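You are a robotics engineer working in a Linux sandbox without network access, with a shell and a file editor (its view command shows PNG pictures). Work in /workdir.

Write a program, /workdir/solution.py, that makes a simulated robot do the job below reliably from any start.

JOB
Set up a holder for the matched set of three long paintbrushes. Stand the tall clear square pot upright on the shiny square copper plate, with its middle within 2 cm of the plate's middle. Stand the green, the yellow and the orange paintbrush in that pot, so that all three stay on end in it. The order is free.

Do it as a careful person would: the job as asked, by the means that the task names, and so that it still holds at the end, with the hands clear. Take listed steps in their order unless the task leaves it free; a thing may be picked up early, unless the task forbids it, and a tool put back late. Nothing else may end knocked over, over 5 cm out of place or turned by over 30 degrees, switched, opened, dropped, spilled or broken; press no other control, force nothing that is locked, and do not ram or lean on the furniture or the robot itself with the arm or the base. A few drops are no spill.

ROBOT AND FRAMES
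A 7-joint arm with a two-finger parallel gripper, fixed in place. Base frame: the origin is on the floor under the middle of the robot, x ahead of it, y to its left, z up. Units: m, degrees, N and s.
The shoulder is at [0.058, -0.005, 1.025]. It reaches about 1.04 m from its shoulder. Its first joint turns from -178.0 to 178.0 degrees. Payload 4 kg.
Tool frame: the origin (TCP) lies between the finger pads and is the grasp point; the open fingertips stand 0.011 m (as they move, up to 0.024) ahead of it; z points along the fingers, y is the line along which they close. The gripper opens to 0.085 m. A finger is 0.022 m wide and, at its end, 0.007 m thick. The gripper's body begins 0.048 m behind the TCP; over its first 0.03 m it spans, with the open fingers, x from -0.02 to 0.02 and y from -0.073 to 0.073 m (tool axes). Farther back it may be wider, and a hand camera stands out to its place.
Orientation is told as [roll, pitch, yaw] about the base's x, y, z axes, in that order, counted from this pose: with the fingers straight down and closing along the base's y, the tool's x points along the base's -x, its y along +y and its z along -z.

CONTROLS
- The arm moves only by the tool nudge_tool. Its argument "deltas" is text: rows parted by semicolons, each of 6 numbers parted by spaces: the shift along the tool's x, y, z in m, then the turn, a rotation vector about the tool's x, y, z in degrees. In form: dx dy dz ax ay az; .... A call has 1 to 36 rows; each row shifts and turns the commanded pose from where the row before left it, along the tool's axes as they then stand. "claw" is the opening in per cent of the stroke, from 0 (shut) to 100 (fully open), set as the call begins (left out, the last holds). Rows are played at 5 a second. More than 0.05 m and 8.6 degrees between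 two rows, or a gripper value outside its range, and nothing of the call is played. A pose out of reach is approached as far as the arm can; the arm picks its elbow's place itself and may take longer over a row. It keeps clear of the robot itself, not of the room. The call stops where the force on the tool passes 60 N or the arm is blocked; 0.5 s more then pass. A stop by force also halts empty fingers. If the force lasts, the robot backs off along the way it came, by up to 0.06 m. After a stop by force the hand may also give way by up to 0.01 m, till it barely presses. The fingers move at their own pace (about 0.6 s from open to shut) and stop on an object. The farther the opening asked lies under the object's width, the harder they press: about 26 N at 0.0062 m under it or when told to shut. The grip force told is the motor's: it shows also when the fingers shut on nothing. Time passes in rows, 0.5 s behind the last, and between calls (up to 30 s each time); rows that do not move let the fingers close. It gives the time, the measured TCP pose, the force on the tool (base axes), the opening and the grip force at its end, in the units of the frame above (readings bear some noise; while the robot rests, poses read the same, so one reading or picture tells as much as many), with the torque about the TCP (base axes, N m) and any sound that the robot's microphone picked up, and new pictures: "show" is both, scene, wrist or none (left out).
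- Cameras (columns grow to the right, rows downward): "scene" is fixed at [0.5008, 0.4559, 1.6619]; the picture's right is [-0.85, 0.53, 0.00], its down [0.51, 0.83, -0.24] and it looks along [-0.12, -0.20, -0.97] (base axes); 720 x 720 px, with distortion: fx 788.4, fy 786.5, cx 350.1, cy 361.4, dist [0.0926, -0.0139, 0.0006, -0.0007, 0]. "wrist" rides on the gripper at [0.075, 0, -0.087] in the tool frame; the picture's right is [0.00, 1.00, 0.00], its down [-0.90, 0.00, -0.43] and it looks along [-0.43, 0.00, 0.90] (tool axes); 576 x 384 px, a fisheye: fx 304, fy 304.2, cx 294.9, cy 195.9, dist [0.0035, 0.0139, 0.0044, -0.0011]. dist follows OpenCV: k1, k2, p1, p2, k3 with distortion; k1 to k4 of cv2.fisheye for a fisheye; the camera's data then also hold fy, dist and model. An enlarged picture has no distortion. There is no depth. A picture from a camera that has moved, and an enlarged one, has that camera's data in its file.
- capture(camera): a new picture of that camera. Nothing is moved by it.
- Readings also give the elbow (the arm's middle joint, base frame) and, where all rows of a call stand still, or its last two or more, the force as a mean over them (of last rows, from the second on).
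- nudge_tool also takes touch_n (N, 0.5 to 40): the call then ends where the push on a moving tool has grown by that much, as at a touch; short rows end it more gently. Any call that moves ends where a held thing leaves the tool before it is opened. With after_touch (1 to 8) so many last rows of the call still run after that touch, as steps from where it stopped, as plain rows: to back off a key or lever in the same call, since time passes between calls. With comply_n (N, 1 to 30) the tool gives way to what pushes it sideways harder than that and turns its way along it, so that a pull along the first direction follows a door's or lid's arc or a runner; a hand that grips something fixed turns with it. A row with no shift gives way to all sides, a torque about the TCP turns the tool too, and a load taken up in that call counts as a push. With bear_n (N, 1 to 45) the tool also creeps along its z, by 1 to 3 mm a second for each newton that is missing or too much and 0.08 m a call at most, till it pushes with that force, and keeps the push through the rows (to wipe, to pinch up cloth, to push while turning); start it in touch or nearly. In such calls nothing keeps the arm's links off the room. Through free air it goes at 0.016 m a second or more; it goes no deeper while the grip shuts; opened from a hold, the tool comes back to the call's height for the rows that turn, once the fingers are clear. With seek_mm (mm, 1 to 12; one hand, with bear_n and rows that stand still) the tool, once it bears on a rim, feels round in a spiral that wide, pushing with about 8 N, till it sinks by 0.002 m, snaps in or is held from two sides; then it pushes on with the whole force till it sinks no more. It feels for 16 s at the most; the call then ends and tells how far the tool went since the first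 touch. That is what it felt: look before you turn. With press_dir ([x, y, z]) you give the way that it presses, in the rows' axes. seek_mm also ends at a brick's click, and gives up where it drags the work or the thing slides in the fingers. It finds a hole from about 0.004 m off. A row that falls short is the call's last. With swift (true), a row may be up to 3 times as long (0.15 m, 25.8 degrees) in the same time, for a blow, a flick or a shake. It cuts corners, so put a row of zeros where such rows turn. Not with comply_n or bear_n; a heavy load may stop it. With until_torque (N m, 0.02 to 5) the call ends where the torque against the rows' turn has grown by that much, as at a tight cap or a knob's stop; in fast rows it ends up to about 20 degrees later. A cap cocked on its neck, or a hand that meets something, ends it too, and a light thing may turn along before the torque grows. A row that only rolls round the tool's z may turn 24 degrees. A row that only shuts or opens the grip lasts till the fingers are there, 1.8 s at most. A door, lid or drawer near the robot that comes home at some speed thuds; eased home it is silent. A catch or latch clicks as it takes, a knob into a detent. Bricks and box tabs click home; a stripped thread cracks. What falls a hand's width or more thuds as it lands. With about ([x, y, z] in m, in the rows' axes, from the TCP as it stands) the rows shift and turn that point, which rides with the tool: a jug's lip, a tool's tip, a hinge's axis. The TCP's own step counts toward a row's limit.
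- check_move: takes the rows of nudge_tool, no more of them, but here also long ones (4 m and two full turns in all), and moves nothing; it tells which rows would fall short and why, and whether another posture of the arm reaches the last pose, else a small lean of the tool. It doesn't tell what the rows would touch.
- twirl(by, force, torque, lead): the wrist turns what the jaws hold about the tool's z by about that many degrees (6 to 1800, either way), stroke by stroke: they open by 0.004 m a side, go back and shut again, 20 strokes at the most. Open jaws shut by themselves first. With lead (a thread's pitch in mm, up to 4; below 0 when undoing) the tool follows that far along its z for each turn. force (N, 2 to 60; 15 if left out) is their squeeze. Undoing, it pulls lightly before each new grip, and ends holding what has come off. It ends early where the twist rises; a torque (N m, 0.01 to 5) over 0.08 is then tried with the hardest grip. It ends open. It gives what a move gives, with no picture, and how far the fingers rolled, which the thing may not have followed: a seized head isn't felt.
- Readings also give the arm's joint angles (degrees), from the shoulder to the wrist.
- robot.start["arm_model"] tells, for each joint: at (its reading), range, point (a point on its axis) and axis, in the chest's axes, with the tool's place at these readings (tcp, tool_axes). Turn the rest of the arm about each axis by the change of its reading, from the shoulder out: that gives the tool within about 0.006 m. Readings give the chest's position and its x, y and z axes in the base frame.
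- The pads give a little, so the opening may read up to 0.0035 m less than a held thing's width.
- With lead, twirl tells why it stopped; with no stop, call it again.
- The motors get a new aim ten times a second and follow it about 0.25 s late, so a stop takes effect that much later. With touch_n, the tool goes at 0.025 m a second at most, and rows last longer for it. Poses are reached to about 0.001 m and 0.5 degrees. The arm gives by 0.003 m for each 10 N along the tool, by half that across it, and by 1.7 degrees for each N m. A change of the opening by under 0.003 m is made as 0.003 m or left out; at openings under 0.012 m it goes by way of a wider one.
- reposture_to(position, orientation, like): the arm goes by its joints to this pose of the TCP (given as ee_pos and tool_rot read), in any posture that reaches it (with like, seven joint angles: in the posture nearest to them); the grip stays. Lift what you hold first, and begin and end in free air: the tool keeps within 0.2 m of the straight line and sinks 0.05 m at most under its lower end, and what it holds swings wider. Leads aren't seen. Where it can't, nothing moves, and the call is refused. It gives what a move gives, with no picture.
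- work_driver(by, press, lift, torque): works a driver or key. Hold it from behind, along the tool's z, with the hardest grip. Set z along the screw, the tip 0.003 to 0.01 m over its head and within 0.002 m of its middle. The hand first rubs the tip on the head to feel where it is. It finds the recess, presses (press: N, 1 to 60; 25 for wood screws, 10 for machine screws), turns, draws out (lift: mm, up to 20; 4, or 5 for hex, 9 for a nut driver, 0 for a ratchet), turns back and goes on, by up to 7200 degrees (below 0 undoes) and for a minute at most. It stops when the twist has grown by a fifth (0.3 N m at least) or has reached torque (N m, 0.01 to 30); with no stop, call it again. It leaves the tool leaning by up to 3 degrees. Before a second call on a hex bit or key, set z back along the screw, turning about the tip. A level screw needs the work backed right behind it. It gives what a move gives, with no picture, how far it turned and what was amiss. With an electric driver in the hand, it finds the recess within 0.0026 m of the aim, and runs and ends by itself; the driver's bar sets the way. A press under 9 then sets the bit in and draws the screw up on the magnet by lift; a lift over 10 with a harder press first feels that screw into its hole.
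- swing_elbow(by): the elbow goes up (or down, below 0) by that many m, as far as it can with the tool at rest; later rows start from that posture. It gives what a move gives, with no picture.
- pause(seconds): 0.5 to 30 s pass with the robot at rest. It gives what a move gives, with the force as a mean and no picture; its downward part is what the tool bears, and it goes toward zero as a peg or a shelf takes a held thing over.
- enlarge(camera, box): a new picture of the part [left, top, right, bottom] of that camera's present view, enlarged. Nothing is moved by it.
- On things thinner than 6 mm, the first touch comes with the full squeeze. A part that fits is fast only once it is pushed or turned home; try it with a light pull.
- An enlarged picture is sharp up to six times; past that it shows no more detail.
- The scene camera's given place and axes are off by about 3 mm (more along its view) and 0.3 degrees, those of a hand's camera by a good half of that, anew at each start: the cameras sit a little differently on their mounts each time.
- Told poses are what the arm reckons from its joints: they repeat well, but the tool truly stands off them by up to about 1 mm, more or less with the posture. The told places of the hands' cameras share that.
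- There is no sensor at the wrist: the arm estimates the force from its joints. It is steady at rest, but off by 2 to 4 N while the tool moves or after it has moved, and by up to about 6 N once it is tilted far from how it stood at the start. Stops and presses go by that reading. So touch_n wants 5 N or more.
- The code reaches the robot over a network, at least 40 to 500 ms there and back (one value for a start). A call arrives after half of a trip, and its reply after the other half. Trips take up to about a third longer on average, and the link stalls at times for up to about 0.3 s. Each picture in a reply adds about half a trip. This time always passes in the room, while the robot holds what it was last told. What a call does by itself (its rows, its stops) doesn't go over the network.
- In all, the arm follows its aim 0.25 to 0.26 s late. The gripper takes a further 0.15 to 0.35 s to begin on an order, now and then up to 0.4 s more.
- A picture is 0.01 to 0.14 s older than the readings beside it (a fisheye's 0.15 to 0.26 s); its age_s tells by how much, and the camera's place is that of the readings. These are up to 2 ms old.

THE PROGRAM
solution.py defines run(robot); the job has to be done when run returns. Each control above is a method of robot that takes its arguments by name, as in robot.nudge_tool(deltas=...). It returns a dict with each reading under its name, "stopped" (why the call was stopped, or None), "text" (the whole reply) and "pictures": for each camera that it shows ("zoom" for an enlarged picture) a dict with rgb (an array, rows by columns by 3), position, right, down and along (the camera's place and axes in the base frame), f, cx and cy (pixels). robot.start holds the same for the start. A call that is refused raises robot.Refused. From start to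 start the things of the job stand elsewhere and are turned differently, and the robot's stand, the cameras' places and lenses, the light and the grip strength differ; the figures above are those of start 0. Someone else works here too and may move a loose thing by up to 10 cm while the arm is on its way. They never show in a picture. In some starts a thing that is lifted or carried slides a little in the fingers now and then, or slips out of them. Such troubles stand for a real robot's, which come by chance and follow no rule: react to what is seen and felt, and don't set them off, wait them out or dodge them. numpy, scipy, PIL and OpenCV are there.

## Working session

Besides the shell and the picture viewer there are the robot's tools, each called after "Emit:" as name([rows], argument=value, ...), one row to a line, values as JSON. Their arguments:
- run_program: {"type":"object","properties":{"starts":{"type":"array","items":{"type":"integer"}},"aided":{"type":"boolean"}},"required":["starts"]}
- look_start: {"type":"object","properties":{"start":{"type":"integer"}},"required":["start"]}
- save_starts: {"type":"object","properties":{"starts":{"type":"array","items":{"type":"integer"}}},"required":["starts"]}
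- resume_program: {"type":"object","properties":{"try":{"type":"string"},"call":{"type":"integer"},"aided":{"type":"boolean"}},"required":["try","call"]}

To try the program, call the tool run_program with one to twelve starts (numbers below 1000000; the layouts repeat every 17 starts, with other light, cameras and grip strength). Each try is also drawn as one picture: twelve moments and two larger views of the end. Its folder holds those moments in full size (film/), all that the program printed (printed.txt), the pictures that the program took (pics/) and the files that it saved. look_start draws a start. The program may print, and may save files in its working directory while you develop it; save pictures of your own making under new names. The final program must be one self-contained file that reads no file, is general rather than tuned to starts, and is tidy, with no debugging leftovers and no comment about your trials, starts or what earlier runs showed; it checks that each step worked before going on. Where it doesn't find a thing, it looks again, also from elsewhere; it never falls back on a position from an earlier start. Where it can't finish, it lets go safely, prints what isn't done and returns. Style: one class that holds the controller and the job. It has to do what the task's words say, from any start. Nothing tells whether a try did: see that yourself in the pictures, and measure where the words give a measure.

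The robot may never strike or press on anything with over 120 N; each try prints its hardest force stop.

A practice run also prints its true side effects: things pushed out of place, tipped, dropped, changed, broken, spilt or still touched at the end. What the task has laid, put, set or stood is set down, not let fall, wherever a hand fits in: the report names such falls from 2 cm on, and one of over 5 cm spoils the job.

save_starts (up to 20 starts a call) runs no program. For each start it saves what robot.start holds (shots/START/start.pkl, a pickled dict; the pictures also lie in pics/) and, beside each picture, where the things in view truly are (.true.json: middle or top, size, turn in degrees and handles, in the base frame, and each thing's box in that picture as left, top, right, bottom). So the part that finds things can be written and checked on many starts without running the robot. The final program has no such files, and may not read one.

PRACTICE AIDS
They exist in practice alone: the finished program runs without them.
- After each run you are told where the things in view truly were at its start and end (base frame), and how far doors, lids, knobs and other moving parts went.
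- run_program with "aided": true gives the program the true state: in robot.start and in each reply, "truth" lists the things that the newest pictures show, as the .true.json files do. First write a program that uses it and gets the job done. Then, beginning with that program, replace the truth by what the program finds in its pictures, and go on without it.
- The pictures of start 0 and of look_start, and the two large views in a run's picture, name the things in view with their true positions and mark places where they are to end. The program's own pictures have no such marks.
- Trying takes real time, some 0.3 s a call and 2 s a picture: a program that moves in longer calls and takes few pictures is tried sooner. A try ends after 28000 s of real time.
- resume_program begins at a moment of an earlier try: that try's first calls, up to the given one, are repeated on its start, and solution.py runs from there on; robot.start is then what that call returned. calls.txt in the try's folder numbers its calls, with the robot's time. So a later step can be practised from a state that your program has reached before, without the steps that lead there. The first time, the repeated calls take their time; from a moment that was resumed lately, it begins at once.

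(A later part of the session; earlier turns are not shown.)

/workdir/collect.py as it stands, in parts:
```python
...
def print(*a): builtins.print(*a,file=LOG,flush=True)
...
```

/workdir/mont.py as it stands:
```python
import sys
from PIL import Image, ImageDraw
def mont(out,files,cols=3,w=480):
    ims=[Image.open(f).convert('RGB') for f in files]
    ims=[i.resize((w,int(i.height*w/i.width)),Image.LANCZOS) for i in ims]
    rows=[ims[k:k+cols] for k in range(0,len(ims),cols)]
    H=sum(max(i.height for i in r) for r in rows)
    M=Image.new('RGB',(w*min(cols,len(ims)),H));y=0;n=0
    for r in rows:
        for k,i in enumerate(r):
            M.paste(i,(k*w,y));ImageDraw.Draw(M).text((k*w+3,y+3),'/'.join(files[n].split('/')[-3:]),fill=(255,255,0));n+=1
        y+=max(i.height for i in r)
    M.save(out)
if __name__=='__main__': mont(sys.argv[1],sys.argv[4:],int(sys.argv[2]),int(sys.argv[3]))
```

Emit:
run_program(starts=[204,205,206,207,208,209,210,211,212,213,214,215])

```text
start 204: the program ran to its end; ended at 227 s after 137 calls; force stops 0; side effects: none; picture: runs/026_start204/film.png
truly, at the start (base frame, m): clear brush pot middle [0.408, 0.575, 0.779], turned -157.0 degrees; copper plate middle [0.4, 0.423, 0.721], turned -75.0 degrees; paintbrush middle [0.555, 0.175, 0.725], turned 161.0 degrees; clear pot top [0.408, 0.575, 0.724], turned -157.0 degrees; paintbrush middle [0.486, 0.341, 0.725], turned 26.0 degrees; paintbrush middle [0.644, 0.294, 0.725], turned 131.0 degrees; folded card middle [0.243, 0.617, 0.767], turned -33.0 degrees; green paper middle [0.212, 0.636, 0.72], its own corners [[0.062, 0.633, 0.72], [0.194, 0.488, 0.72], [0.362, 0.64, 0.72], [0.23, 0.785, 0.72]], 100% lying open; dry clay piece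 middle [0.348, 0.648, 0.73], turned -95.0 degrees; crumpled tissue middle [0.277, 0.713, 0.726], turned 31.0 degrees; spatula middle [0.107, 0.752, 0.721], turned 10.0 degrees; slime cup middle [0.167, 0.772, 0.737], turned -45.0 degrees; toothpick middle [0.042, 0.75, 0.721], turned -107.0 degrees; clay snail middle [0.325, 0.738, 0.738], turned 155.0 degrees; clay hedgehog middle [0.389, 0.684, 0.733], turned 145.0 degrees; dry clay piece middle [0.285, 0.767, 0.728], turned -95.0 degrees
truly, at the end (base frame, m): clear brush pot middle [0.403, 0.422, 0.781], turned -148.0 degrees; copper plate middle [0.4, 0.423, 0.721], turned -75.0 degrees; paintbrush middle [0.395, 0.431, 0.812], turned 122.0 degrees; clear pot top [0.403, 0.422, 0.726], turned -148.0 degrees; paintbrush middle [0.377, 0.42, 0.812], turned 134.0 degrees; paintbrush middle [0.412, 0.442, 0.812], turned 112.0 degrees
Done: the pot stands on the plate with the three brushes in it.

start 205: the program ran to its end; ended at 327 s after 156 calls; force stops 0; side effects: none; picture: runs/026_start205/film.png
truly, at the start (base frame, m): clear brush pot middle [0.352, 0.383, 0.779], turned 117.0 degrees; copper plate middle [0.295, 0.465, 0.721], turned 94.0 degrees; paintbrush middle [0.381, 0.209, 0.725], turned 172.0 degrees; paintbrush middle [0.6, 0.241, 0.725], turned -126.0 degrees; paintbrush middle [0.612, 0.137, 0.725], turned -118.0 degrees; folded card middle [0.172, 0.546, 0.767], turned -33.0 degrees; dry clay piece middle [0.277, 0.577, 0.73], turned -95.0 degrees; green paper middle [0.141, 0.566, 0.72], its own corners [[-0.009, 0.562, 0.72], [0.123, 0.417, 0.72], [0.291, 0.57, 0.72], [0.159, 0.715, 0.72]], 100% lying open; clay hedgehog middle [0.319, 0.614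, 0.733], turned 145.0 degrees; crumpled tissue middle [0.206, 0.642, 0.726], turned 31.0 degrees; clay snail middle [0.254, 0.668, 0.738], turned 155.0 degrees; dry clay piece middle [0.339, 0.645, 0.729], turned -95.0 degrees; clay scraper middle [0.373, 0.622, 0.722], turned -83.0 degrees; clay duck middle [0.284, 0.695, 0.749], turned 120.0 degrees; dry clay piece middle [0.215, 0.696, 0.728], turned -95.0 degrees; puff paint bottle lid middle [0.441, 0.651, 0.778], turned -45.0 degrees
truly, at the end (base frame, m): clear brush pot middle [0.295, 0.465, 0.781], turned 136.0 degrees; copper plate middle [0.295, 0.465, 0.721], turned 94.0 degrees; paintbrush middle [0.272, 0.46, 0.812], turned 146.0 degrees; clear pot top [0.295, 0.465, 0.726], turned 136.0 degrees; paintbrush middle [0.3, 0.488, 0.812], turned 125.0 degrees; paintbrush middle [0.286, 0.474, 0.812], turned 135.0 degrees
Setback: the pot is no longer between the fingers.
Done: the pot stands on the plate with the three brushes in it.

start 206: the program ran to its end; ended at 291 s after 151 calls; force stops 0; side effects: none; picture: runs/026_start206/film.png
truly, at the start (base frame, m): clear brush pot middle [0.433, 0.432, 0.779], turned -160.0 degrees; copper plate middle [0.292, 0.313, 0.721], turned 30.0 degrees; paintbrush middle [0.452, 0.238, 0.725], turned -46.0 degrees; clear pot top [0.433, 0.432, 0.724], turned -160.0 degrees; paintbrush middle [0.543, 0.221, 0.725], turned 133.0 degrees; paintbrush middle [0.57, 0.252, 0.725], turned 129.0 degrees; wet plaster plaque middle [0.601, 0.367, 0.724], turned -45.0 degrees; rainbow picture disc middle [0.691, 0.355, 0.721], turned -45.0 degrees; scratch art board middle [0.779, 0.2, 0.721], turned -45.0 degrees; fish picture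 disc middle [0.742, 0.304, 0.721], turned -45.0 degrees
truly, at the end (base frame, m): clear brush pot middle [0.291, 0.313, 0.781], turned -132.0 degrees; copper plate middle [0.292, 0.313, 0.721], turned 30.0 degrees; paintbrush middle [0.297, 0.338, 0.812], turned 126.0 degrees; clear pot top [0.291, 0.313, 0.726], turned -132.0 degrees; paintbrush middle [0.27, 0.309, 0.812], turned 150.0 degrees; paintbrush middle [0.282, 0.328, 0.815], turned 137.0 degrees
Setback: the green brush is no longer between the fingers.
Done: the pot stands on the plate with the three brushes in it.

start 207: the program ran to its end; ended at 265 s after 158 calls; force stops 0; side effects: none; picture: runs/026_start207/film.png
truly, at the start (base frame, m): clear brush pot middle [0.277, 0.355, 0.779], turned -134.0 degrees; copper plate middle [0.339, 0.414, 0.721], turned -112.0 degrees; paintbrush middle [0.287, 0.259, 0.725], turned -43.0 degrees; clear pot top [0.277, 0.355, 0.724], turned -134.0 degrees; paintbrush middle [0.582, 0.138, 0.725], turned -86.0 degrees; paintbrush middle [0.469, 0.305, 0.725], turned 123.0 degrees; folded card middle [0.137, 0.581, 0.767], turned -33.0 degrees; green paper middle [0.106, 0.601, 0.72], its own corners [[-0.044, 0.597, 0.72], [0.088, 0.452, 0.72], [0.256, 0.605, 0.72], [0.124, 0.75, 0.72]], 100% lying open; dry clay piece middle [0.242, 0.613, 0.73], turned -95.0 degrees; crumpled tissue middle [0.171, 0.677, 0.726], turned 31.0 degrees; clay hedgehog middle [0.283, 0.649, 0.733], turned 145.0 degrees; clay snail middle [0.219, 0.703, 0.738], turned 155.0 degrees; slime cup middle [0.061, 0.737, 0.737], turned -45.0 degrees; spatula middle [0.001, 0.717, 0.721], turned 10.0 degrees; dry clay piece middle [0.179, 0.731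, 0.728], turned -95.0 degrees; toothpick middle [-0.064, 0.714, 0.721], turned -107.0 degrees
truly, at the end (base frame, m): clear brush pot middle [0.338, 0.415, 0.781], turned -138.0 degrees; copper plate middle [0.339, 0.414, 0.721], turned -112.0 degrees; paintbrush middle [0.315, 0.411, 0.812], turned 149.0 degrees; clear pot top [0.338, 0.415, 0.726], turned -138.0 degrees; paintbrush middle [0.331, 0.426, 0.812], turned 132.0 degrees; paintbrush middle [0.346, 0.439, 0.812], turned 122.0 degrees
Done: the pot stands on the plate with the three brushes in it.

start 208: the program ran to its end; ended at 273 s after 138 calls; force stops 0; side effects: none; picture: runs/026_start208/film.png
truly, at the start (base frame, m): clear brush pot middle [0.506, 0.519, 0.779], turned -73.0 degrees; copper plate middle [0.351, 0.41, 0.721], turned 121.0 degrees; paintbrush middle [0.536, 0.34, 0.725], turned -42.0 degrees; clear pot top [0.506, 0.519, 0.724], turned -73.0 degrees; paintbrush middle [0.568, 0.146, 0.725], turned -121.0 degrees; paintbrush middle [0.351, 0.294, 0.725], turned -123.0 degrees
truly, at the end (base frame, m): clear brush pot middle [0.352, 0.411, 0.781], turned -51.0 degrees; copper plate middle [0.351, 0.41, 0.721], turned 121.0 degrees; paintbrush middle [0.359, 0.431, 0.812], turned 119.0 degrees; clear pot top [0.352, 0.411, 0.726], turned -51.0 degrees; paintbrush middle [0.344, 0.42, 0.812], turned 127.0 degrees; paintbrush middle [0.328, 0.407, 0.812], turned 140.0 degrees
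Done: the pot stands on the plate with the three brushes in it.

start 209: the program ran to its end; ended at 299 s after 158 calls; force stops 0; side effects: none; picture: runs/026_start209/film.png
truly, at the start (base frame, m): clear brush pot middle [0.37, 0.547, 0.779], turned 159.0 degrees; copper plate middle [0.321, 0.406, 0.721], turned 7.0 degrees; paintbrush middle [0.504, 0.42, 0.724], turned -37.0 degrees; clear pot top [0.37, 0.547, 0.724], turned 159.0 degrees; paintbrush middle [0.486, 0.219, 0.725], turned -38.0 degrees; paintbrush middle [0.714, 0.296, 0.725], turned -60.0 degrees
truly, at the end (base frame, m): clear brush pot middle [0.32, 0.407, 0.781], turned 133.0 degrees; copper plate middle [0.321, 0.406, 0.721], turned 7.0 degrees; paintbrush middle [0.329, 0.432, 0.812], turned 124.0 degrees; clear pot top [0.32, 0.407, 0.726], turned 133.0 degrees; paintbrush middle [0.302, 0.408, 0.812], turned 133.0 degrees; paintbrush middle [0.314, 0.419, 0.812], turned 133.0 degrees
Setback: the green brush slipped from its grip.
Done: the pot stands on the plate with the three brushes in it.

start 210: the program ran to its end; ended at 297 s after 171 calls; force stops 0; side effects: none; picture: runs/026_start210/film.png
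truly, at the start (base frame, m): clear brush pot middle [0.561, 0.593, 0.779], turned 154.0 degrees; copper plate middle [0.395, 0.405, 0.721], turned 156.0 degrees; paintbrush middle [0.41, 0.314, 0.725], turned 56.0 degrees; clear pot top [0.561, 0.593, 0.724], turned 154.0 degrees; paintbrush middle [0.625, 0.166, 0.725], turned 58.0 degrees; paintbrush middle [0.509, 0.41, 0.725], turned -33.0 degrees; wet plaster plaque middle [0.601, 0.437, 0.724], turned -45.0 degrees; folded card middle [0.208, 0.581, 0.767], turned -33.0 degrees; dry clay piece middle [0.312, 0.613, 0.73], turned -95.0 degrees; clay hedgehog middle [0.354, 0.649, 0.733], turned 145.0 degrees; rainbow picture disc middle [0.691, 0.426, 0.721], turned -45.0 degrees; green paper middle [0.177, 0.601, 0.72], its own corners [[0.027, 0.597, 0.72], [0.159, 0.452, 0.72], [0.326, 0.605, 0.72], [0.194, 0.75, 0.72]], 100% lying open; clay scraper middle [0.408, 0.658, 0.722], turned -83.0 degrees; powdered star tile middle [0.672, 0.502, 0.722], turned -45.0 degrees; puff paint bottle lid middle [0.476, 0.686, 0.778], turned -45.0 degrees; dry clay piece middle [0.374, 0.68, 0.729], turned -95.0 degrees
truly, at the end (base frame, m): clear brush pot middle [0.392, 0.404, 0.781], turned 123.0 degrees; copper plate middle [0.395, 0.405, 0.721], turned 156.0 degrees; paintbrush middle [0.404, 0.427, 0.812], turned 115.0 degrees; clear pot top [0.392, 0.404, 0.726], turned 123.0 degrees; paintbrush middle [0.388, 0.417, 0.812], turned 124.0 degrees; paintbrush middle [0.37, 0.405, 0.812], turned 136.0 degrees
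Setback: the green brush is no longer between the fingers.
Done: the pot stands on the plate with the three brushes in it.

start 211: the program ran to its end; ended at 283 s after 136 calls; force stops 0; side effects: none; picture: runs/026_start211/film.png
truly, at the start (base frame, m): clear brush pot middle [0.38, 0.449, 0.779], turned -141.0 degrees; copper plate middle [0.213, 0.358, 0.721], turned -43.0 degrees; paintbrush middle [0.551, 0.105, 0.725], turned -5.0 degrees; clear pot top [0.38, 0.449, 0.724], turned -141.0 degrees; paintbrush middle [0.416, 0.242, 0.725], turned -44.0 degrees; paintbrush middle [0.54, 0.323, 0.725], turned 146.0 degrees; wet plaster plaque middle [0.566, 0.402, 0.724], turned -45.0 degrees; rainbow picture disc middle [0.656, 0.391, 0.721], turned -45.0 degrees; fish picture disc middle [0.707, 0.34, 0.721], turned -45.0 degrees; scratch art board middle [0.744, 0.235, 0.721], turned -45.0 degrees; powdered star tile middle [0.636, 0.467, 0.722], turned -45.0 degrees; badge shell middle [0.704, 0.439, 0.722], turned -45.0 degrees; wooden stylus middle [0.786, 0.277, 0.724], turned -45.0 degrees; badge shell middle [0.755, 0.388, 0.722], turned -45.0 degrees
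truly, at the end (base frame, m): clear brush pot middle [0.212, 0.36, 0.781], turned -118.0 degrees; copper plate middle [0.213, 0.358, 0.721], turned -43.0 degrees; paintbrush middle [0.2, 0.364, 0.812], turned 152.0 degrees; clear pot top [0.212, 0.36, 0.726], turned -118.0 degrees; paintbrush middle [0.19, 0.346, 0.812], turned 166.0 degrees; paintbrush middle [0.21, 0.382, 0.812], turned 141.0 degrees
Done: the pot stands on the plate with the three brushes in it.

start 212: the program ran to its end; ended at 240 s after 137 calls; force stops 0; side effects: none; picture: runs/026_start212/film.png
truly, at the start (base frame, m): clear brush pot middle [0.481, 0.526, 0.779], turned 72.0 degrees; copper plate middle [0.255, 0.442, 0.721], turned 39.0 degrees; paintbrush middle [0.389, 0.197, 0.725], turned 130.0 degrees; clear pot top [0.481, 0.526, 0.724], turned 72.0 degrees; paintbrush middle [0.618, 0.249, 0.725], turned 22.0 degrees; paintbrush middle [0.506, 0.354, 0.725], turned -49.0 degrees; wet plaster plaque middle [0.566, 0.402, 0.724], turned -45.0 degrees; folded card middle [0.173, 0.546, 0.767], turned -33.0 degrees; dry clay piece middle [0.277, 0.577, 0.73], turned -95.0 degrees; clay hedgehog middle [0.319, 0.613, 0.733], turned 145.0 degrees; puff paint bottle lid middle [0.441, 0.651, 0.778], turned -45.0 degrees; rainbow picture disc middle [0.656, 0.39, 0.721], turned -45.0 degrees; powdered star tile middle [0.636, 0.467, 0.722], turned -45.0 degrees; clay scraper middle [0.373, 0.622, 0.722], turned -83.0 degrees
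truly, at the end (base frame, m): clear brush pot middle [0.255, 0.444, 0.781], turned 52.0 degrees; copper plate middle [0.255, 0.442, 0.721], turned 39.0 degrees; paintbrush middle [0.258, 0.467, 0.812], turned 133.0 degrees; clear pot top [0.255, 0.444, 0.726], turned 52.0 degrees; paintbrush middle [0.246, 0.452, 0.812], turned 145.0 degrees; paintbrush middle [0.232, 0.434, 0.812], turned 157.0 degrees
Done: the pot stands on the plate with the three brushes in it.

start 213: the program ran to its end; ended at 264 s after 137 calls; force stops 0; side effects: none; picture: runs/026_start213/film.png
truly, at the start (base frame, m): clear brush pot middle [0.503, 0.48, 0.779], turned 90.0 degrees; copper plate middle [0.268, 0.316, 0.721], turned -59.0 degrees; paintbrush middle [0.448, 0.194, 0.725], turned 126.0 degrees; clear pot top [0.503, 0.48, 0.724], turned 90.0 degrees; paintbrush middle [0.44, 0.269, 0.725], turned 140.0 degrees; paintbrush middle [0.626, 0.147, 0.725], turned 51.0 degrees; wet plaster plaque middle [0.601, 0.366, 0.724], turned -45.0 degrees; scratch art board middle [0.779, 0.199, 0.721], turned -45.0 degrees; fish picture disc middle [0.742, 0.304, 0.721], turned -45.0 degrees; rainbow picture disc middle [0.692, 0.355, 0.721], turned -45.0 degrees; wooden stylus middle [0.822, 0.242, 0.724], turned -45.0 degrees; powdered star tile middle [0.672, 0.431, 0.722], turned -45.0 degrees; badge shell middle [0.791, 0.352, 0.722], turned -45.0 degrees; badge shell middle [0.74, 0.403, 0.722], turned -45.0 degrees; blank plywood gift tag middle [0.892, 0.069, 0.721], turned -45.0 degrees; clay slug middle [0.898, 0.262, 0.735], turned -45.0 degrees
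truly, at the end (base frame, m): clear brush pot middle [0.269, 0.315, 0.781], turned 52.0 degrees; copper plate middle [0.268, 0.316, 0.721], turned -59.0 degrees; paintbrush middle [0.273, 0.34, 0.812], turned 129.0 degrees; clear pot top [0.269, 0.315, 0.726], turned 52.0 degrees; paintbrush middle [0.247, 0.306, 0.812], turned 157.0 degrees; paintbrush middle [0.259, 0.322, 0.812], turned 144.0 degrees
Done: the pot stands on the plate with the three brushes in it.

start 214: the program ran to its end; ended at 358 s after 178 calls; force stops 0; side effects: none; picture: runs/026_start214/film.png
truly, at the start (base frame, m): clear brush pot middle [0.445, 0.557, 0.779], turned -57.0 degrees; copper plate middle [0.325, 0.515, 0.721], turned -124.0 degrees; paintbrush middle [0.653, 0.11, 0.725], turned -83.0 degrees; clear pot top [0.445, 0.557, 0.724], turned -57.0 degrees; paintbrush middle [0.604, 0.415, 0.725], turned 129.0 degrees; paintbrush middle [0.667, 0.272, 0.725], turned 123.0 degrees
truly, at the end (base frame, m): clear brush pot middle [0.326, 0.517, 0.781], turned -50.0 degrees; copper plate middle [0.325, 0.515, 0.721], turned -124.0 degrees; paintbrush middle [0.317, 0.526, 0.812], turned 133.0 degrees; clear pot top [0.326, 0.517, 0.726], turned -50.0 degrees; paintbrush middle [0.301, 0.513, 0.812], turned 142.0 degrees; paintbrush middle [0.332, 0.539, 0.812], turned 123.0 degrees
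Setback: the yellow brush is no longer between the fingers.
Done: the pot stands on the plate with the three brushes in it.

start 215: the program ran to its end; ended at 283 s after 139 calls; force stops 0; side effects: none; picture: runs/026_start215/film.png
truly, at the start (base frame, m): clear brush pot middle [0.468, 0.505, 0.779], turned -24.0 degrees; copper plate middle [0.262, 0.416, 0.721], turned -89.0 degrees; paintbrush middle [0.44, 0.219, 0.725], turned -72.0 degrees; clear pot top [0.468, 0.505, 0.724], turned -24.0 degrees; paintbrush middle [0.637, 0.192, 0.725], turned -132.0 degrees; paintbrush middle [0.441, 0.374, 0.725], turned -35.0 degrees; scratch art board middle [0.779, 0.27, 0.721], turned -45.0 degrees; blank plywood gift tag middle [0.892, 0.14, 0.721], turned -45.0 degrees
truly, at the end (base frame, m): clear brush pot middle [0.261, 0.416, 0.781], turned -39.0 degrees; copper plate middle [0.262, 0.416, 0.721], turned -89.0 degrees; paintbrush middle [0.264, 0.44, 0.811], turned 120.0 degrees; clear pot top [0.261, 0.416, 0.726], turned -39.0 degrees; paintbrush middle [0.243, 0.421, 0.815], turned 148.0 degrees; paintbrush middle [0.239, 0.409, 0.812], turned 153.0 degrees
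Done: the pot stands on the plate with the three brushes in it.
```

```bash
cd /workdir && ls runs/026_start209/film | tail -5; python3 -c "
from PIL import Image
im=Image.open('runs/026_start209/film.png'); print(im.size); im.thumbnail((1300,1300)); im.save('v/a.png')"
```

```text
07_151s.png
08_188s.png
09_228s.png
10_261s.png
11_299s.png
(1280, 1000)
```

View /workdir/v/a.png

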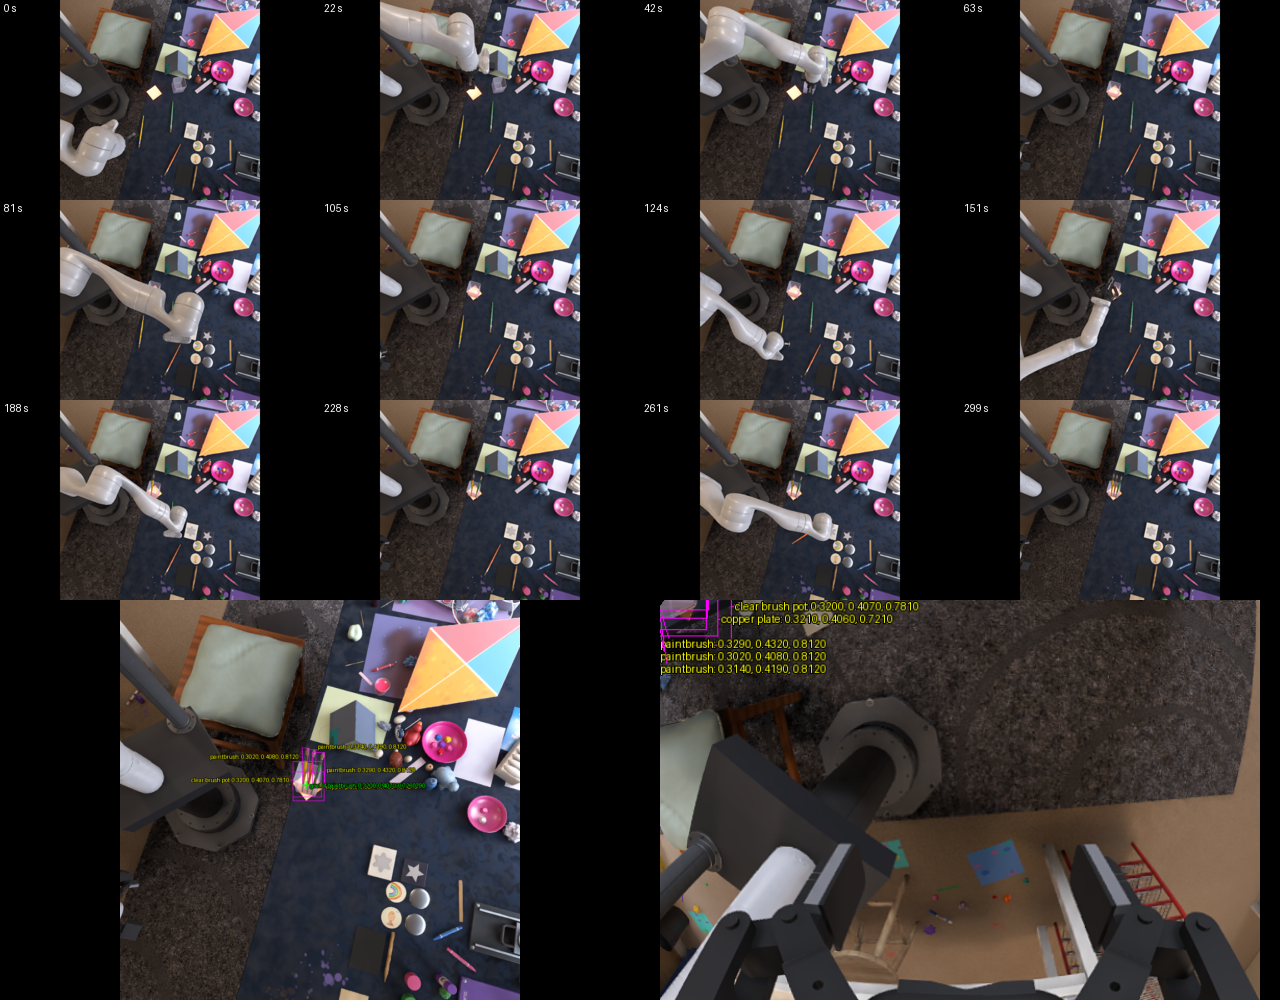

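Emit:
run_program(starts=[216,217,218,219,220,3401,3403,3405,3410,3414,3416,3406])

```text
start 216: the program ran to its end; ended at 307 s after 171 calls; force stops 0; side effects: none; picture: runs/027_start216/film.png
truly, at the start (base frame, m): clear brush pot middle [0.539, 0.62, 0.779], turned -24.0 degrees; copper plate middle [0.418, 0.449, 0.721], turned 76.0 degrees; paintbrush middle [0.422, 0.299, 0.725], turned -34.0 degrees; paintbrush middle [0.603, 0.181, 0.725], turned -121.0 degrees; paintbrush middle [0.751, 0.253, 0.725], turned 148.0 degrees; folded card middle [0.243, 0.617, 0.767], turned -33.0 degrees; green paper middle [0.212, 0.636, 0.72], its own corners [[0.062, 0.633, 0.72], [0.194, 0.488, 0.72], [0.362, 0.64, 0.72], [0.23, 0.785, 0.72]], 100% lying open; dry clay piece middle [0.348, 0.648, 0.73], turned -95.0 degrees; clay hedgehog middle [0.389, 0.684, 0.733], turned 145.0 degrees; crumpled tissue middle [0.277, 0.713, 0.726], turned 31.0 degrees; clay snail middle [0.325, 0.738, 0.738], turned 155.0 degrees; clay scraper middle [0.444, 0.693, 0.722], turned -83.0 degrees; dry clay piece middle [0.41, 0.716, 0.729], turned -95.0 degrees
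truly, at the end (base frame, m): clear brush pot middle [0.416, 0.451, 0.781], turned -60.0 degrees; copper plate middle [0.418, 0.449, 0.721], turned 76.0 degrees; paintbrush middle [0.391, 0.451, 0.812], turned 137.0 degrees; clear pot top [0.416, 0.451, 0.726], turned -60.0 degrees; paintbrush middle [0.428, 0.472, 0.812], turned 108.0 degrees; paintbrush middle [0.406, 0.47, 0.819], turned 118.0 degrees
Setback: the fingers met something on their way to the pot.
Setback: the green brush slipped from its grip.
Done: the pot stands on the plate with the three brushes in it.

start 217: the program ran to its end; ended at 262 s after 140 calls; force stops 0; side effects: none; picture: runs/027_start217/film.png
truly, at the start (base frame, m): clear brush pot middle [0.553, 0.504, 0.779], turned -5.0 degrees; copper plate middle [0.282, 0.34, 0.721], turned 49.0 degrees; paintbrush middle [0.557, 0.129, 0.725], turned -60.0 degrees; clear pot top [0.553, 0.504, 0.724], turned -5.0 degrees; paintbrush middle [0.454, 0.116, 0.725], turned 140.0 degrees; paintbrush middle [0.459, 0.311, 0.725], turned -86.0 degrees; folded card middle [0.208, 0.511, 0.767], turned -33.0 degrees; dry clay piece middle [0.312, 0.542, 0.73], turned -95.0 degrees; green paper middle [0.177, 0.53, 0.72], its own corners [[0.027, 0.527, 0.72], [0.159, 0.382, 0.72], [0.326, 0.534, 0.72], [0.194, 0.679, 0.72]], 100% lying open; clay hedgehog middle [0.354, 0.578, 0.733], turned 145.0 degrees; crumpled tissue middle [0.242, 0.607, 0.726], turned 31.0 degrees; clay snail middle [0.29, 0.632, 0.738], turned 155.0 degrees; dry clay piece middle [0.375, 0.61, 0.729], turned -95.0 degrees; clay scraper middle [0.408, 0.587, 0.722], turned -83.0 degrees; clay duck middle [0.32, 0.659, 0.749], turned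 120.0 degrees; dry clay piece middle [0.25, 0.661, 0.728], turned -95.0 degrees
truly, at the end (base frame, m): clear brush pot middle [0.283, 0.34, 0.781], turned -39.0 degrees; copper plate middle [0.282, 0.34, 0.721], turned 49.0 degrees; paintbrush middle [0.269, 0.351, 0.816], turned 141.0 degrees; clear pot top [0.283, 0.34, 0.726], turned -39.0 degrees; paintbrush middle [0.285, 0.363, 0.812], turned 133.0 degrees; paintbrush middle [0.26, 0.332, 0.812], turned 150.0 degrees
Done: the pot stands on the plate with the three brushes in it.

start 218: the program ran to its end; ended at 277 s after 142 calls; force stops 0; side effects: none; picture: runs/027_start218/film.png
truly, at the start (base frame, m): clear brush pot middle [0.479, 0.521, 0.779], turned 114.0 degrees; copper plate middle [0.286, 0.38, 0.721], turned -179.0 degrees; paintbrush middle [0.508, 0.135, 0.725], turned 133.0 degrees; clear pot top [0.479, 0.521, 0.724], turned 114.0 degrees; paintbrush middle [0.509, 0.338, 0.725], turned -165.0 degrees; paintbrush middle [0.621, 0.207, 0.725], turned -143.0 degrees; wet plaster plaque middle [0.601, 0.437, 0.724], turned -45.0 degrees
truly, at the end (base frame, m): clear brush pot middle [0.287, 0.379, 0.781], turned 139.0 degrees; copper plate middle [0.286, 0.38, 0.721], turned -179.0 degrees; paintbrush middle [0.292, 0.403, 0.812], turned 131.0 degrees; clear pot top [0.287, 0.379, 0.726], turned 139.0 degrees; paintbrush middle [0.265, 0.372, 0.811], turned 156.0 degrees; paintbrush middle [0.279, 0.388, 0.812], turned 140.0 degrees
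Done: the pot stands on the plate with the three brushes in it.

start 219: the program ran to its end; ended at 246 s after 139 calls; force stops 0; side effects: none; picture: runs/027_start219/film.png
truly, at the start (base frame, m): clear brush pot middle [0.5, 0.514, 0.779], turned -141.0 degrees; copper plate middle [0.364, 0.5, 0.721], turned 159.0 degrees; paintbrush middle [0.62, 0.134, 0.725], turned 149.0 degrees; clear pot top [0.5, 0.514, 0.724], turned -141.0 degrees; paintbrush middle [0.401, 0.243, 0.725], turned -42.0 degrees; paintbrush middle [0.511, 0.363, 0.725], turned 146.0 degrees; scratch art board middle [0.779, 0.27, 0.721], turned -45.0 degrees; blank plywood gift tag middle [0.892, 0.14, 0.721], turned -45.0 degrees; fish picture disc middle [0.742, 0.375, 0.721], turned -45.0 degrees; wooden stylus middle [0.822, 0.313, 0.724], turned -45.0 degrees
truly, at the end (base frame, m): clear brush pot middle [0.361, 0.501, 0.781], turned -146.0 degrees; copper plate middle [0.364, 0.5, 0.721], turned 159.0 degrees; paintbrush middle [0.362, 0.517, 0.812], turned 113.0 degrees; clear pot top [0.361, 0.501, 0.726], turned -146.0 degrees; paintbrush middle [0.373, 0.524, 0.812], turned 117.0 degrees; paintbrush middle [0.339, 0.5, 0.812], turned 139.0 degrees
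Done: the pot stands on the plate with the three brushes in it.

start 220: the program ran to its end; ended at 446 s after 222 calls; force stops 0; side effects: none; picture: runs/027_start220/film.png
truly, at the start (base frame, m): clear brush pot middle [0.56, 0.642, 0.779], turned 55.0 degrees; copper plate middle [0.376, 0.451, 0.721], turned 118.0 degrees; paintbrush middle [0.513, 0.115, 0.725], turned 122.0 degrees; paintbrush middle [0.51, 0.217, 0.725], turned 136.0 degrees; paintbrush middle [0.554, 0.263, 0.725], turned -29.0 degrees; folded card middle [0.208, 0.581, 0.767], turned -33.0 degrees; dry clay piece middle [0.312, 0.613, 0.73], turned -95.0 degrees; green paper middle [0.177, 0.601, 0.72], its own corners [[0.027, 0.597, 0.72], [0.159, 0.452, 0.72], [0.326, 0.605, 0.72], [0.194, 0.75, 0.72]], 100% lying open; clay hedgehog middle [0.354, 0.649, 0.733], turned 145.0 degrees; crumpled tissue middle [0.242, 0.678, 0.726], turned 31.0 degrees; clay snail middle [0.29, 0.703, 0.738], turned 155.0 degrees; clay scraper middle [0.408, 0.658, 0.722], turned -83.0 degrees; dry clay piece middle [0.374, 0.68, 0.729], turned -95.0 degrees; puff paint bottle lid middle [0.476, 0.686, 0.778], turned -45.0 degrees
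truly, at the end (base frame, m): clear brush pot middle [0.376, 0.453, 0.781], turned 36.0 degrees; copper plate middle [0.376, 0.451, 0.721], turned 118.0 degrees; paintbrush middle [0.36, 0.456, 0.812], turned 135.0 degrees; clear pot top [0.376, 0.453, 0.726], turned 36.0 degrees; paintbrush middle [0.385, 0.474, 0.812], turned 111.0 degrees; paintbrush middle [0.352, 0.451, 0.812], turned 137.0 degrees
Setback: the pot is no longer between the fingers.
Setback: the pot is no longer between the fingers.
Setback: the yellow brush slipped from its grip.
Setback: the green brush is no longer between the fingers.
Setback: the green brush slipped from its grip.
Done: the pot stands on the plate with the three brushes in it.

start 3401: the program ran to its end; ended at 282 s after 138 calls; force stops 0; side effects: none; picture: runs/027_start3401/film.png
truly, at the start (base frame, m): clear brush pot middle [0.352, 0.383, 0.779], turned 117.0 degrees; copper plate middle [0.295, 0.465, 0.721], turned 94.0 degrees; paintbrush middle [0.381, 0.209, 0.725], turned 172.0 degrees; clear pot top [0.352, 0.383, 0.724], turned 117.0 degrees; paintbrush middle [0.6, 0.241, 0.725], turned -126.0 degrees; paintbrush middle [0.612, 0.137, 0.725], turned -118.0 degrees; folded card middle [0.172, 0.546, 0.767], turned -33.0 degrees; dry clay piece middle [0.277, 0.577, 0.73], turned -95.0 degrees; wet plaster plaque middle [0.566, 0.402, 0.724], turned -45.0 degrees; clay hedgehog middle [0.319, 0.614, 0.733], turned 145.0 degrees; puff paint bottle lid middle [0.441, 0.651, 0.778], turned -45.0 degrees; green paper middle [0.141, 0.566, 0.72], its own corners [[-0.009, 0.562, 0.72], [0.123, 0.417, 0.72], [0.291, 0.57, 0.72], [0.159, 0.715, 0.72]], 100% lying open;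 clay scraper middle [0.373, 0.622, 0.722], turned -83.0 degrees; dry clay piece middle [0.339, 0.645, 0.729], turned -95.0 degrees; puff paint bottle middle [0.441, 0.651, 0.746], turned -45.0 degrees; crumpled tissue middle [0.206, 0.642, 0.726], turned 31.0 degrees
truly, at the end (base frame, m): clear brush pot middle [0.296, 0.464, 0.781], turned 135.0 degrees; copper plate middle [0.295, 0.465, 0.721], turned 94.0 degrees; paintbrush middle [0.275, 0.461, 0.812], turned 141.0 degrees; clear pot top [0.296, 0.464, 0.726], turned 135.0 degrees; paintbrush middle [0.303, 0.488, 0.812], turned 122.0 degrees; paintbrush middle [0.288, 0.474, 0.812], turned 134.0 degrees
Done: the pot stands on the plate with the three brushes in it.

start 3403: the program ran to its end; ended at 469 s after 222 calls; force stops 0; side effects: none; picture: runs/027_start3403/film.png
truly, at the start (base frame, m): clear brush pot middle [0.277, 0.355, 0.779], turned -134.0 degrees; copper plate middle [0.339, 0.414, 0.721], turned -112.0 degrees; paintbrush middle [0.287, 0.259, 0.725], turned -43.0 degrees; clear pot top [0.277, 0.355, 0.724], turned -134.0 degrees; paintbrush middle [0.582, 0.138, 0.725], turned -86.0 degrees; paintbrush middle [0.469, 0.305, 0.725], turned 123.0 degrees; wet plaster plaque middle [0.53, 0.437, 0.724], turned -45.0 degrees; scratch art board middle [0.708, 0.27, 0.721], turned -45.0 degrees; fish picture disc middle [0.672, 0.375, 0.721], turned -45.0 degrees; rainbow picture disc middle [0.621, 0.426, 0.721], turned -45.0 degrees
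truly, at the end (base frame, m): clear brush pot middle [0.34, 0.414, 0.781], turned -140.0 degrees; copper plate middle [0.339, 0.415, 0.721], turned -112.0 degrees; paintbrush middle [0.316, 0.409, 0.812], turned 146.0 degrees; clear pot top [0.34, 0.414, 0.726], turned -140.0 degrees; paintbrush middle [0.332, 0.423, 0.812], turned 131.0 degrees; paintbrush middle [0.347, 0.436, 0.812], turned 119.0 degrees
Setback: the orange brush slipped from its grip.
Setback: the yellow brush slipped from its grip.
Setback: the yellow brush has shifted in the fingers.
Done: the pot stands on the plate with the three brushes in it.

start 3405: the program ran to its end; ended at 308 s after 155 calls; force stops 0; side effects: none; picture: runs/027_start3405/film.png
truly, at the start (base frame, m): clear brush pot middle [0.37, 0.547, 0.779], turned 159.0 degrees; copper plate middle [0.321, 0.406, 0.721], turned 7.0 degrees; paintbrush middle [0.504, 0.42, 0.724], turned -37.0 degrees; clear pot top [0.37, 0.547, 0.724], turned 159.0 degrees; paintbrush middle [0.486, 0.219, 0.725], turned -38.0 degrees; paintbrush middle [0.714, 0.296, 0.725], turned -60.0 degrees; wet plaster plaque middle [0.636, 0.473, 0.724], turned -45.0 degrees; rainbow picture disc middle [0.727, 0.461, 0.721], turned -45.0 degrees
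truly, at the end (base frame, m): clear brush pot middle [0.32, 0.405, 0.781], turned 132.0 degrees; copper plate middle [0.321, 0.406, 0.721], turned 7.0 degrees; paintbrush middle [0.301, 0.404, 0.812], turned 140.0 degrees; clear pot top [0.32, 0.405, 0.726], turned 132.0 degrees; paintbrush middle [0.33, 0.43, 0.812], turned 123.0 degrees; paintbrush middle [0.315, 0.417, 0.812], turned 131.0 degrees
Setback: the pot is no longer between the fingers.
Done: the pot stands on the plate with the three brushes in it.

start 3410: the program ran to its end; ended at 274 s after 141 calls; force stops 0; side effects: none; picture: runs/027_start3410/film.png
truly, at the start (base frame, m): clear brush pot middle [0.445, 0.557, 0.779], turned -57.0 degrees; copper plate middle [0.325, 0.515, 0.721], turned -124.0 degrees; paintbrush middle [0.653, 0.11, 0.725], turned -83.0 degrees; clear pot top [0.445, 0.557, 0.724], turned -57.0 degrees; paintbrush middle [0.604, 0.415, 0.725], turned 129.0 degrees; paintbrush middle [0.667, 0.272, 0.725], turned 123.0 degrees; scratch art board middle [0.814, 0.306, 0.721], turned -45.0 degrees
truly, at the end (base frame, m): clear brush pot middle [0.324, 0.513, 0.781], turned -51.0 degrees; copper plate middle [0.325, 0.515, 0.721], turned -124.0 degrees; paintbrush middle [0.317, 0.524, 0.812], turned 127.0 degrees; clear pot top [0.324, 0.513, 0.726], turned -51.0 degrees; paintbrush middle [0.299, 0.509, 0.812], turned 142.0 degrees; paintbrush middle [0.332, 0.535, 0.812], turned 120.0 degrees
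Done: the pot stands on the plate with the three brushes in it.

start 3414: the program ran to its end; ended at 251 s after 137 calls; force stops 0; side effects: none; picture: runs/027_start3414/film.png
truly, at the start (base frame, m): clear brush pot middle [0.479, 0.52, 0.779], turned 114.0 degrees; copper plate middle [0.286, 0.38, 0.721], turned -179.0 degrees; paintbrush middle [0.508, 0.135, 0.725], turned 133.0 degrees; clear pot top [0.479, 0.52, 0.724], turned 114.0 degrees; paintbrush middle [0.509, 0.338, 0.725], turned -165.0 degrees; paintbrush middle [0.622, 0.207, 0.725], turned -143.0 degrees; folded card middle [0.208, 0.581, 0.767], turned -33.0 degrees; green paper middle [0.177, 0.601, 0.72], its own corners [[0.027, 0.597, 0.72], [0.159, 0.452, 0.72], [0.327, 0.605, 0.72], [0.195, 0.75, 0.72]], 100% lying open; dry clay piece middle [0.313, 0.612, 0.73], turned -95.0 degrees; crumpled tissue middle [0.242, 0.677, 0.726], turned 31.0 degrees; clay hedgehog middle [0.354, 0.649, 0.733], turned 145.0 degrees; clay snail middle [0.29, 0.703, 0.738], turned 155.0 degrees; dry clay piece middle [0.375, 0.68, 0.729], turned -95.0 degrees; clay scraper middle [0.409, 0.658, 0.722], turned -83.0 degrees
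truly, at the end (base frame, m): clear brush pot middle [0.286, 0.379, 0.781], turned 139.0 degrees; copper plate middle [0.286, 0.38, 0.721], turned -179.0 degrees; paintbrush middle [0.29, 0.403, 0.812], turned 128.0 degrees; clear pot top [0.286, 0.379, 0.726], turned 139.0 degrees; paintbrush middle [0.264, 0.373, 0.812], turned 151.0 degrees; paintbrush middle [0.277, 0.388, 0.812], turned 140.0 degrees
Done: the pot stands on the plate with the three brushes in it.

start 3416: the program ran to its end; ended at 254 s after 150 calls; force stops 0; side effects: none; picture: runs/027_start3416/film.png
truly, at the start (base frame, m): clear brush pot middle [0.56, 0.642, 0.779], turned 55.0 degrees; copper plate middle [0.376, 0.451, 0.721], turned 118.0 degrees; paintbrush middle [0.513, 0.115, 0.725], turned 122.0 degrees; paintbrush middle [0.51, 0.217, 0.725], turned 136.0 degrees; paintbrush middle [0.554, 0.263, 0.725], turned -29.0 degrees; folded card middle [0.208, 0.581, 0.767], turned -33.0 degrees; dry clay piece middle [0.312, 0.613, 0.73], turned -95.0 degrees; green paper middle [0.177, 0.601, 0.72], its own corners [[0.027, 0.597, 0.72], [0.159, 0.452, 0.72], [0.326, 0.605, 0.72], [0.194, 0.75, 0.72]], 100% lying open; clay hedgehog middle [0.354, 0.649, 0.733], turned 145.0 degrees; crumpled tissue middle [0.242, 0.678, 0.726], turned 31.0 degrees; clay scraper middle [0.408, 0.658, 0.722], turned -83.0 degrees; clay snail middle [0.29, 0.703, 0.738], turned 155.0 degrees; dry clay piece middle [0.374, 0.68, 0.729], turned -95.0 degrees
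truly, at the end (base frame, m): clear brush pot middle [0.377, 0.449, 0.781], turned 34.0 degrees; copper plate middle [0.376, 0.451, 0.721], turned 118.0 degrees; paintbrush middle [0.37, 0.459, 0.812], turned 124.0 degrees; clear pot top [0.377, 0.449, 0.726], turned 34.0 degrees; paintbrush middle [0.386, 0.47, 0.812], turned 114.0 degrees; paintbrush middle [0.354, 0.449, 0.812], turned 133.0 degrees
Setback: the pot is not where it was seen.
Done: the pot stands on the plate with the three brushes in it.

start 3406: the program ran to its end; ended at 291 s after 157 calls; force stops 0; side effects: none; picture: runs/027_start3406/film.png
truly, at the start (base frame, m): clear brush pot middle [0.561, 0.593, 0.779], turned 154.0 degrees; copper plate middle [0.395, 0.405, 0.721], turned 156.0 degrees; paintbrush middle [0.41, 0.314, 0.725], turned 56.0 degrees; clear pot top [0.561, 0.593, 0.724], turned 154.0 degrees; paintbrush middle [0.625, 0.166, 0.725], turned 58.0 degrees; paintbrush middle [0.509, 0.41, 0.725], turned -33.0 degrees; scratch art board middle [0.779, 0.27, 0.721], turned -45.0 degrees; wet plaster plaque middle [0.601, 0.437, 0.724], turned -45.0 degrees
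truly, at the end (base frame, m): clear brush pot middle [0.393, 0.406, 0.781], turned 122.0 degrees; copper plate middle [0.395, 0.405, 0.721], turned 156.0 degrees; paintbrush middle [0.403, 0.426, 0.812], turned 111.0 degrees; clear pot top [0.393, 0.406, 0.726], turned 122.0 degrees; paintbrush middle [0.386, 0.416, 0.812], turned 125.0 degrees; paintbrush middle [0.362, 0.411, 0.819], turned 152.0 degrees
Done: the pot stands on the plate with the three brushes in it.
```

```bash
cd /workdir && cmp solution.py runs/027_start216/solution.py && cmp solution.py runs/026_start204/solution.py && echo "same file as tried"; sed -n 14,26p runs/027_start216/calls.txt | cut -c1-170; A=$(ls runs/027_start216/pics/*_wrist.png | sed -n 2,4p); S=$(ls runs/027_start216/pics/*_scene.png | sed -n 2,3p); E1=$(ls runs/027_start216/pics/*_wrist.png | tail -1); E2=$(ls runs/027_start3406/pics/*_wrist.png | tail -1); python3 mont.py v/a.png 3 520 $S $(echo $A | cut -d' ' -f2,3) $E1 $E2
```

```text
same file as tried
14 25.1 s nudge_tool
15 27.4 s nudge_tool
16 30.9 s reposture_to
17 32.1 s nudge_tool
18 32.2 s capture
19 34.5 s nudge_tool
20 38.1 s reposture_to
21 39.7 s nudge_tool
22 39.8 s capture
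23 41.6 s nudge_tool
24 43.7 s reposture_to
25 45.7 s nudge_tool
26 45.8 s capture
```

View /workdir/v/a.png

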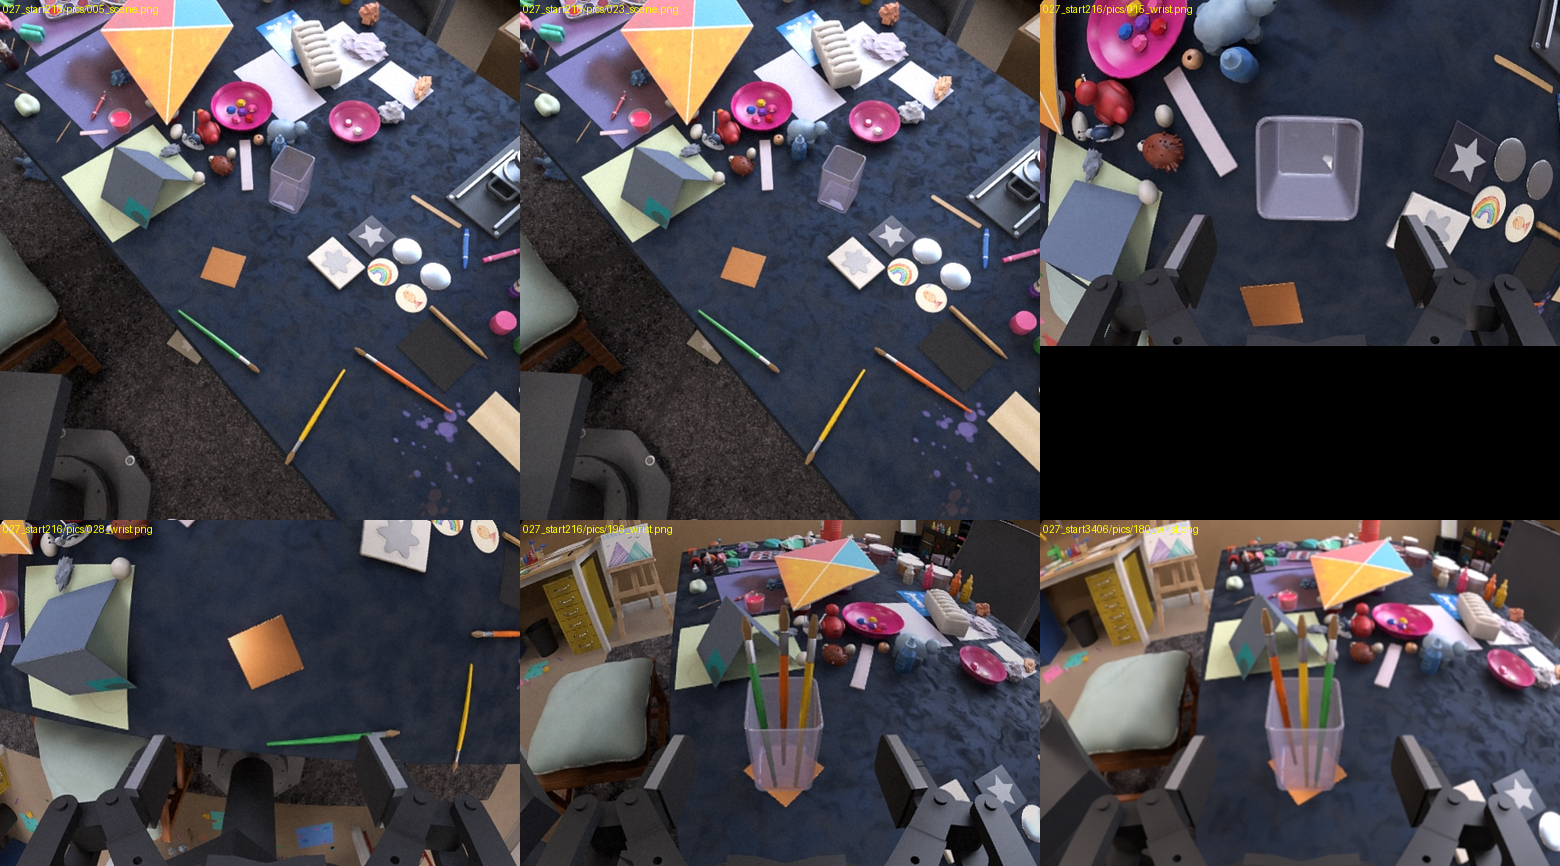

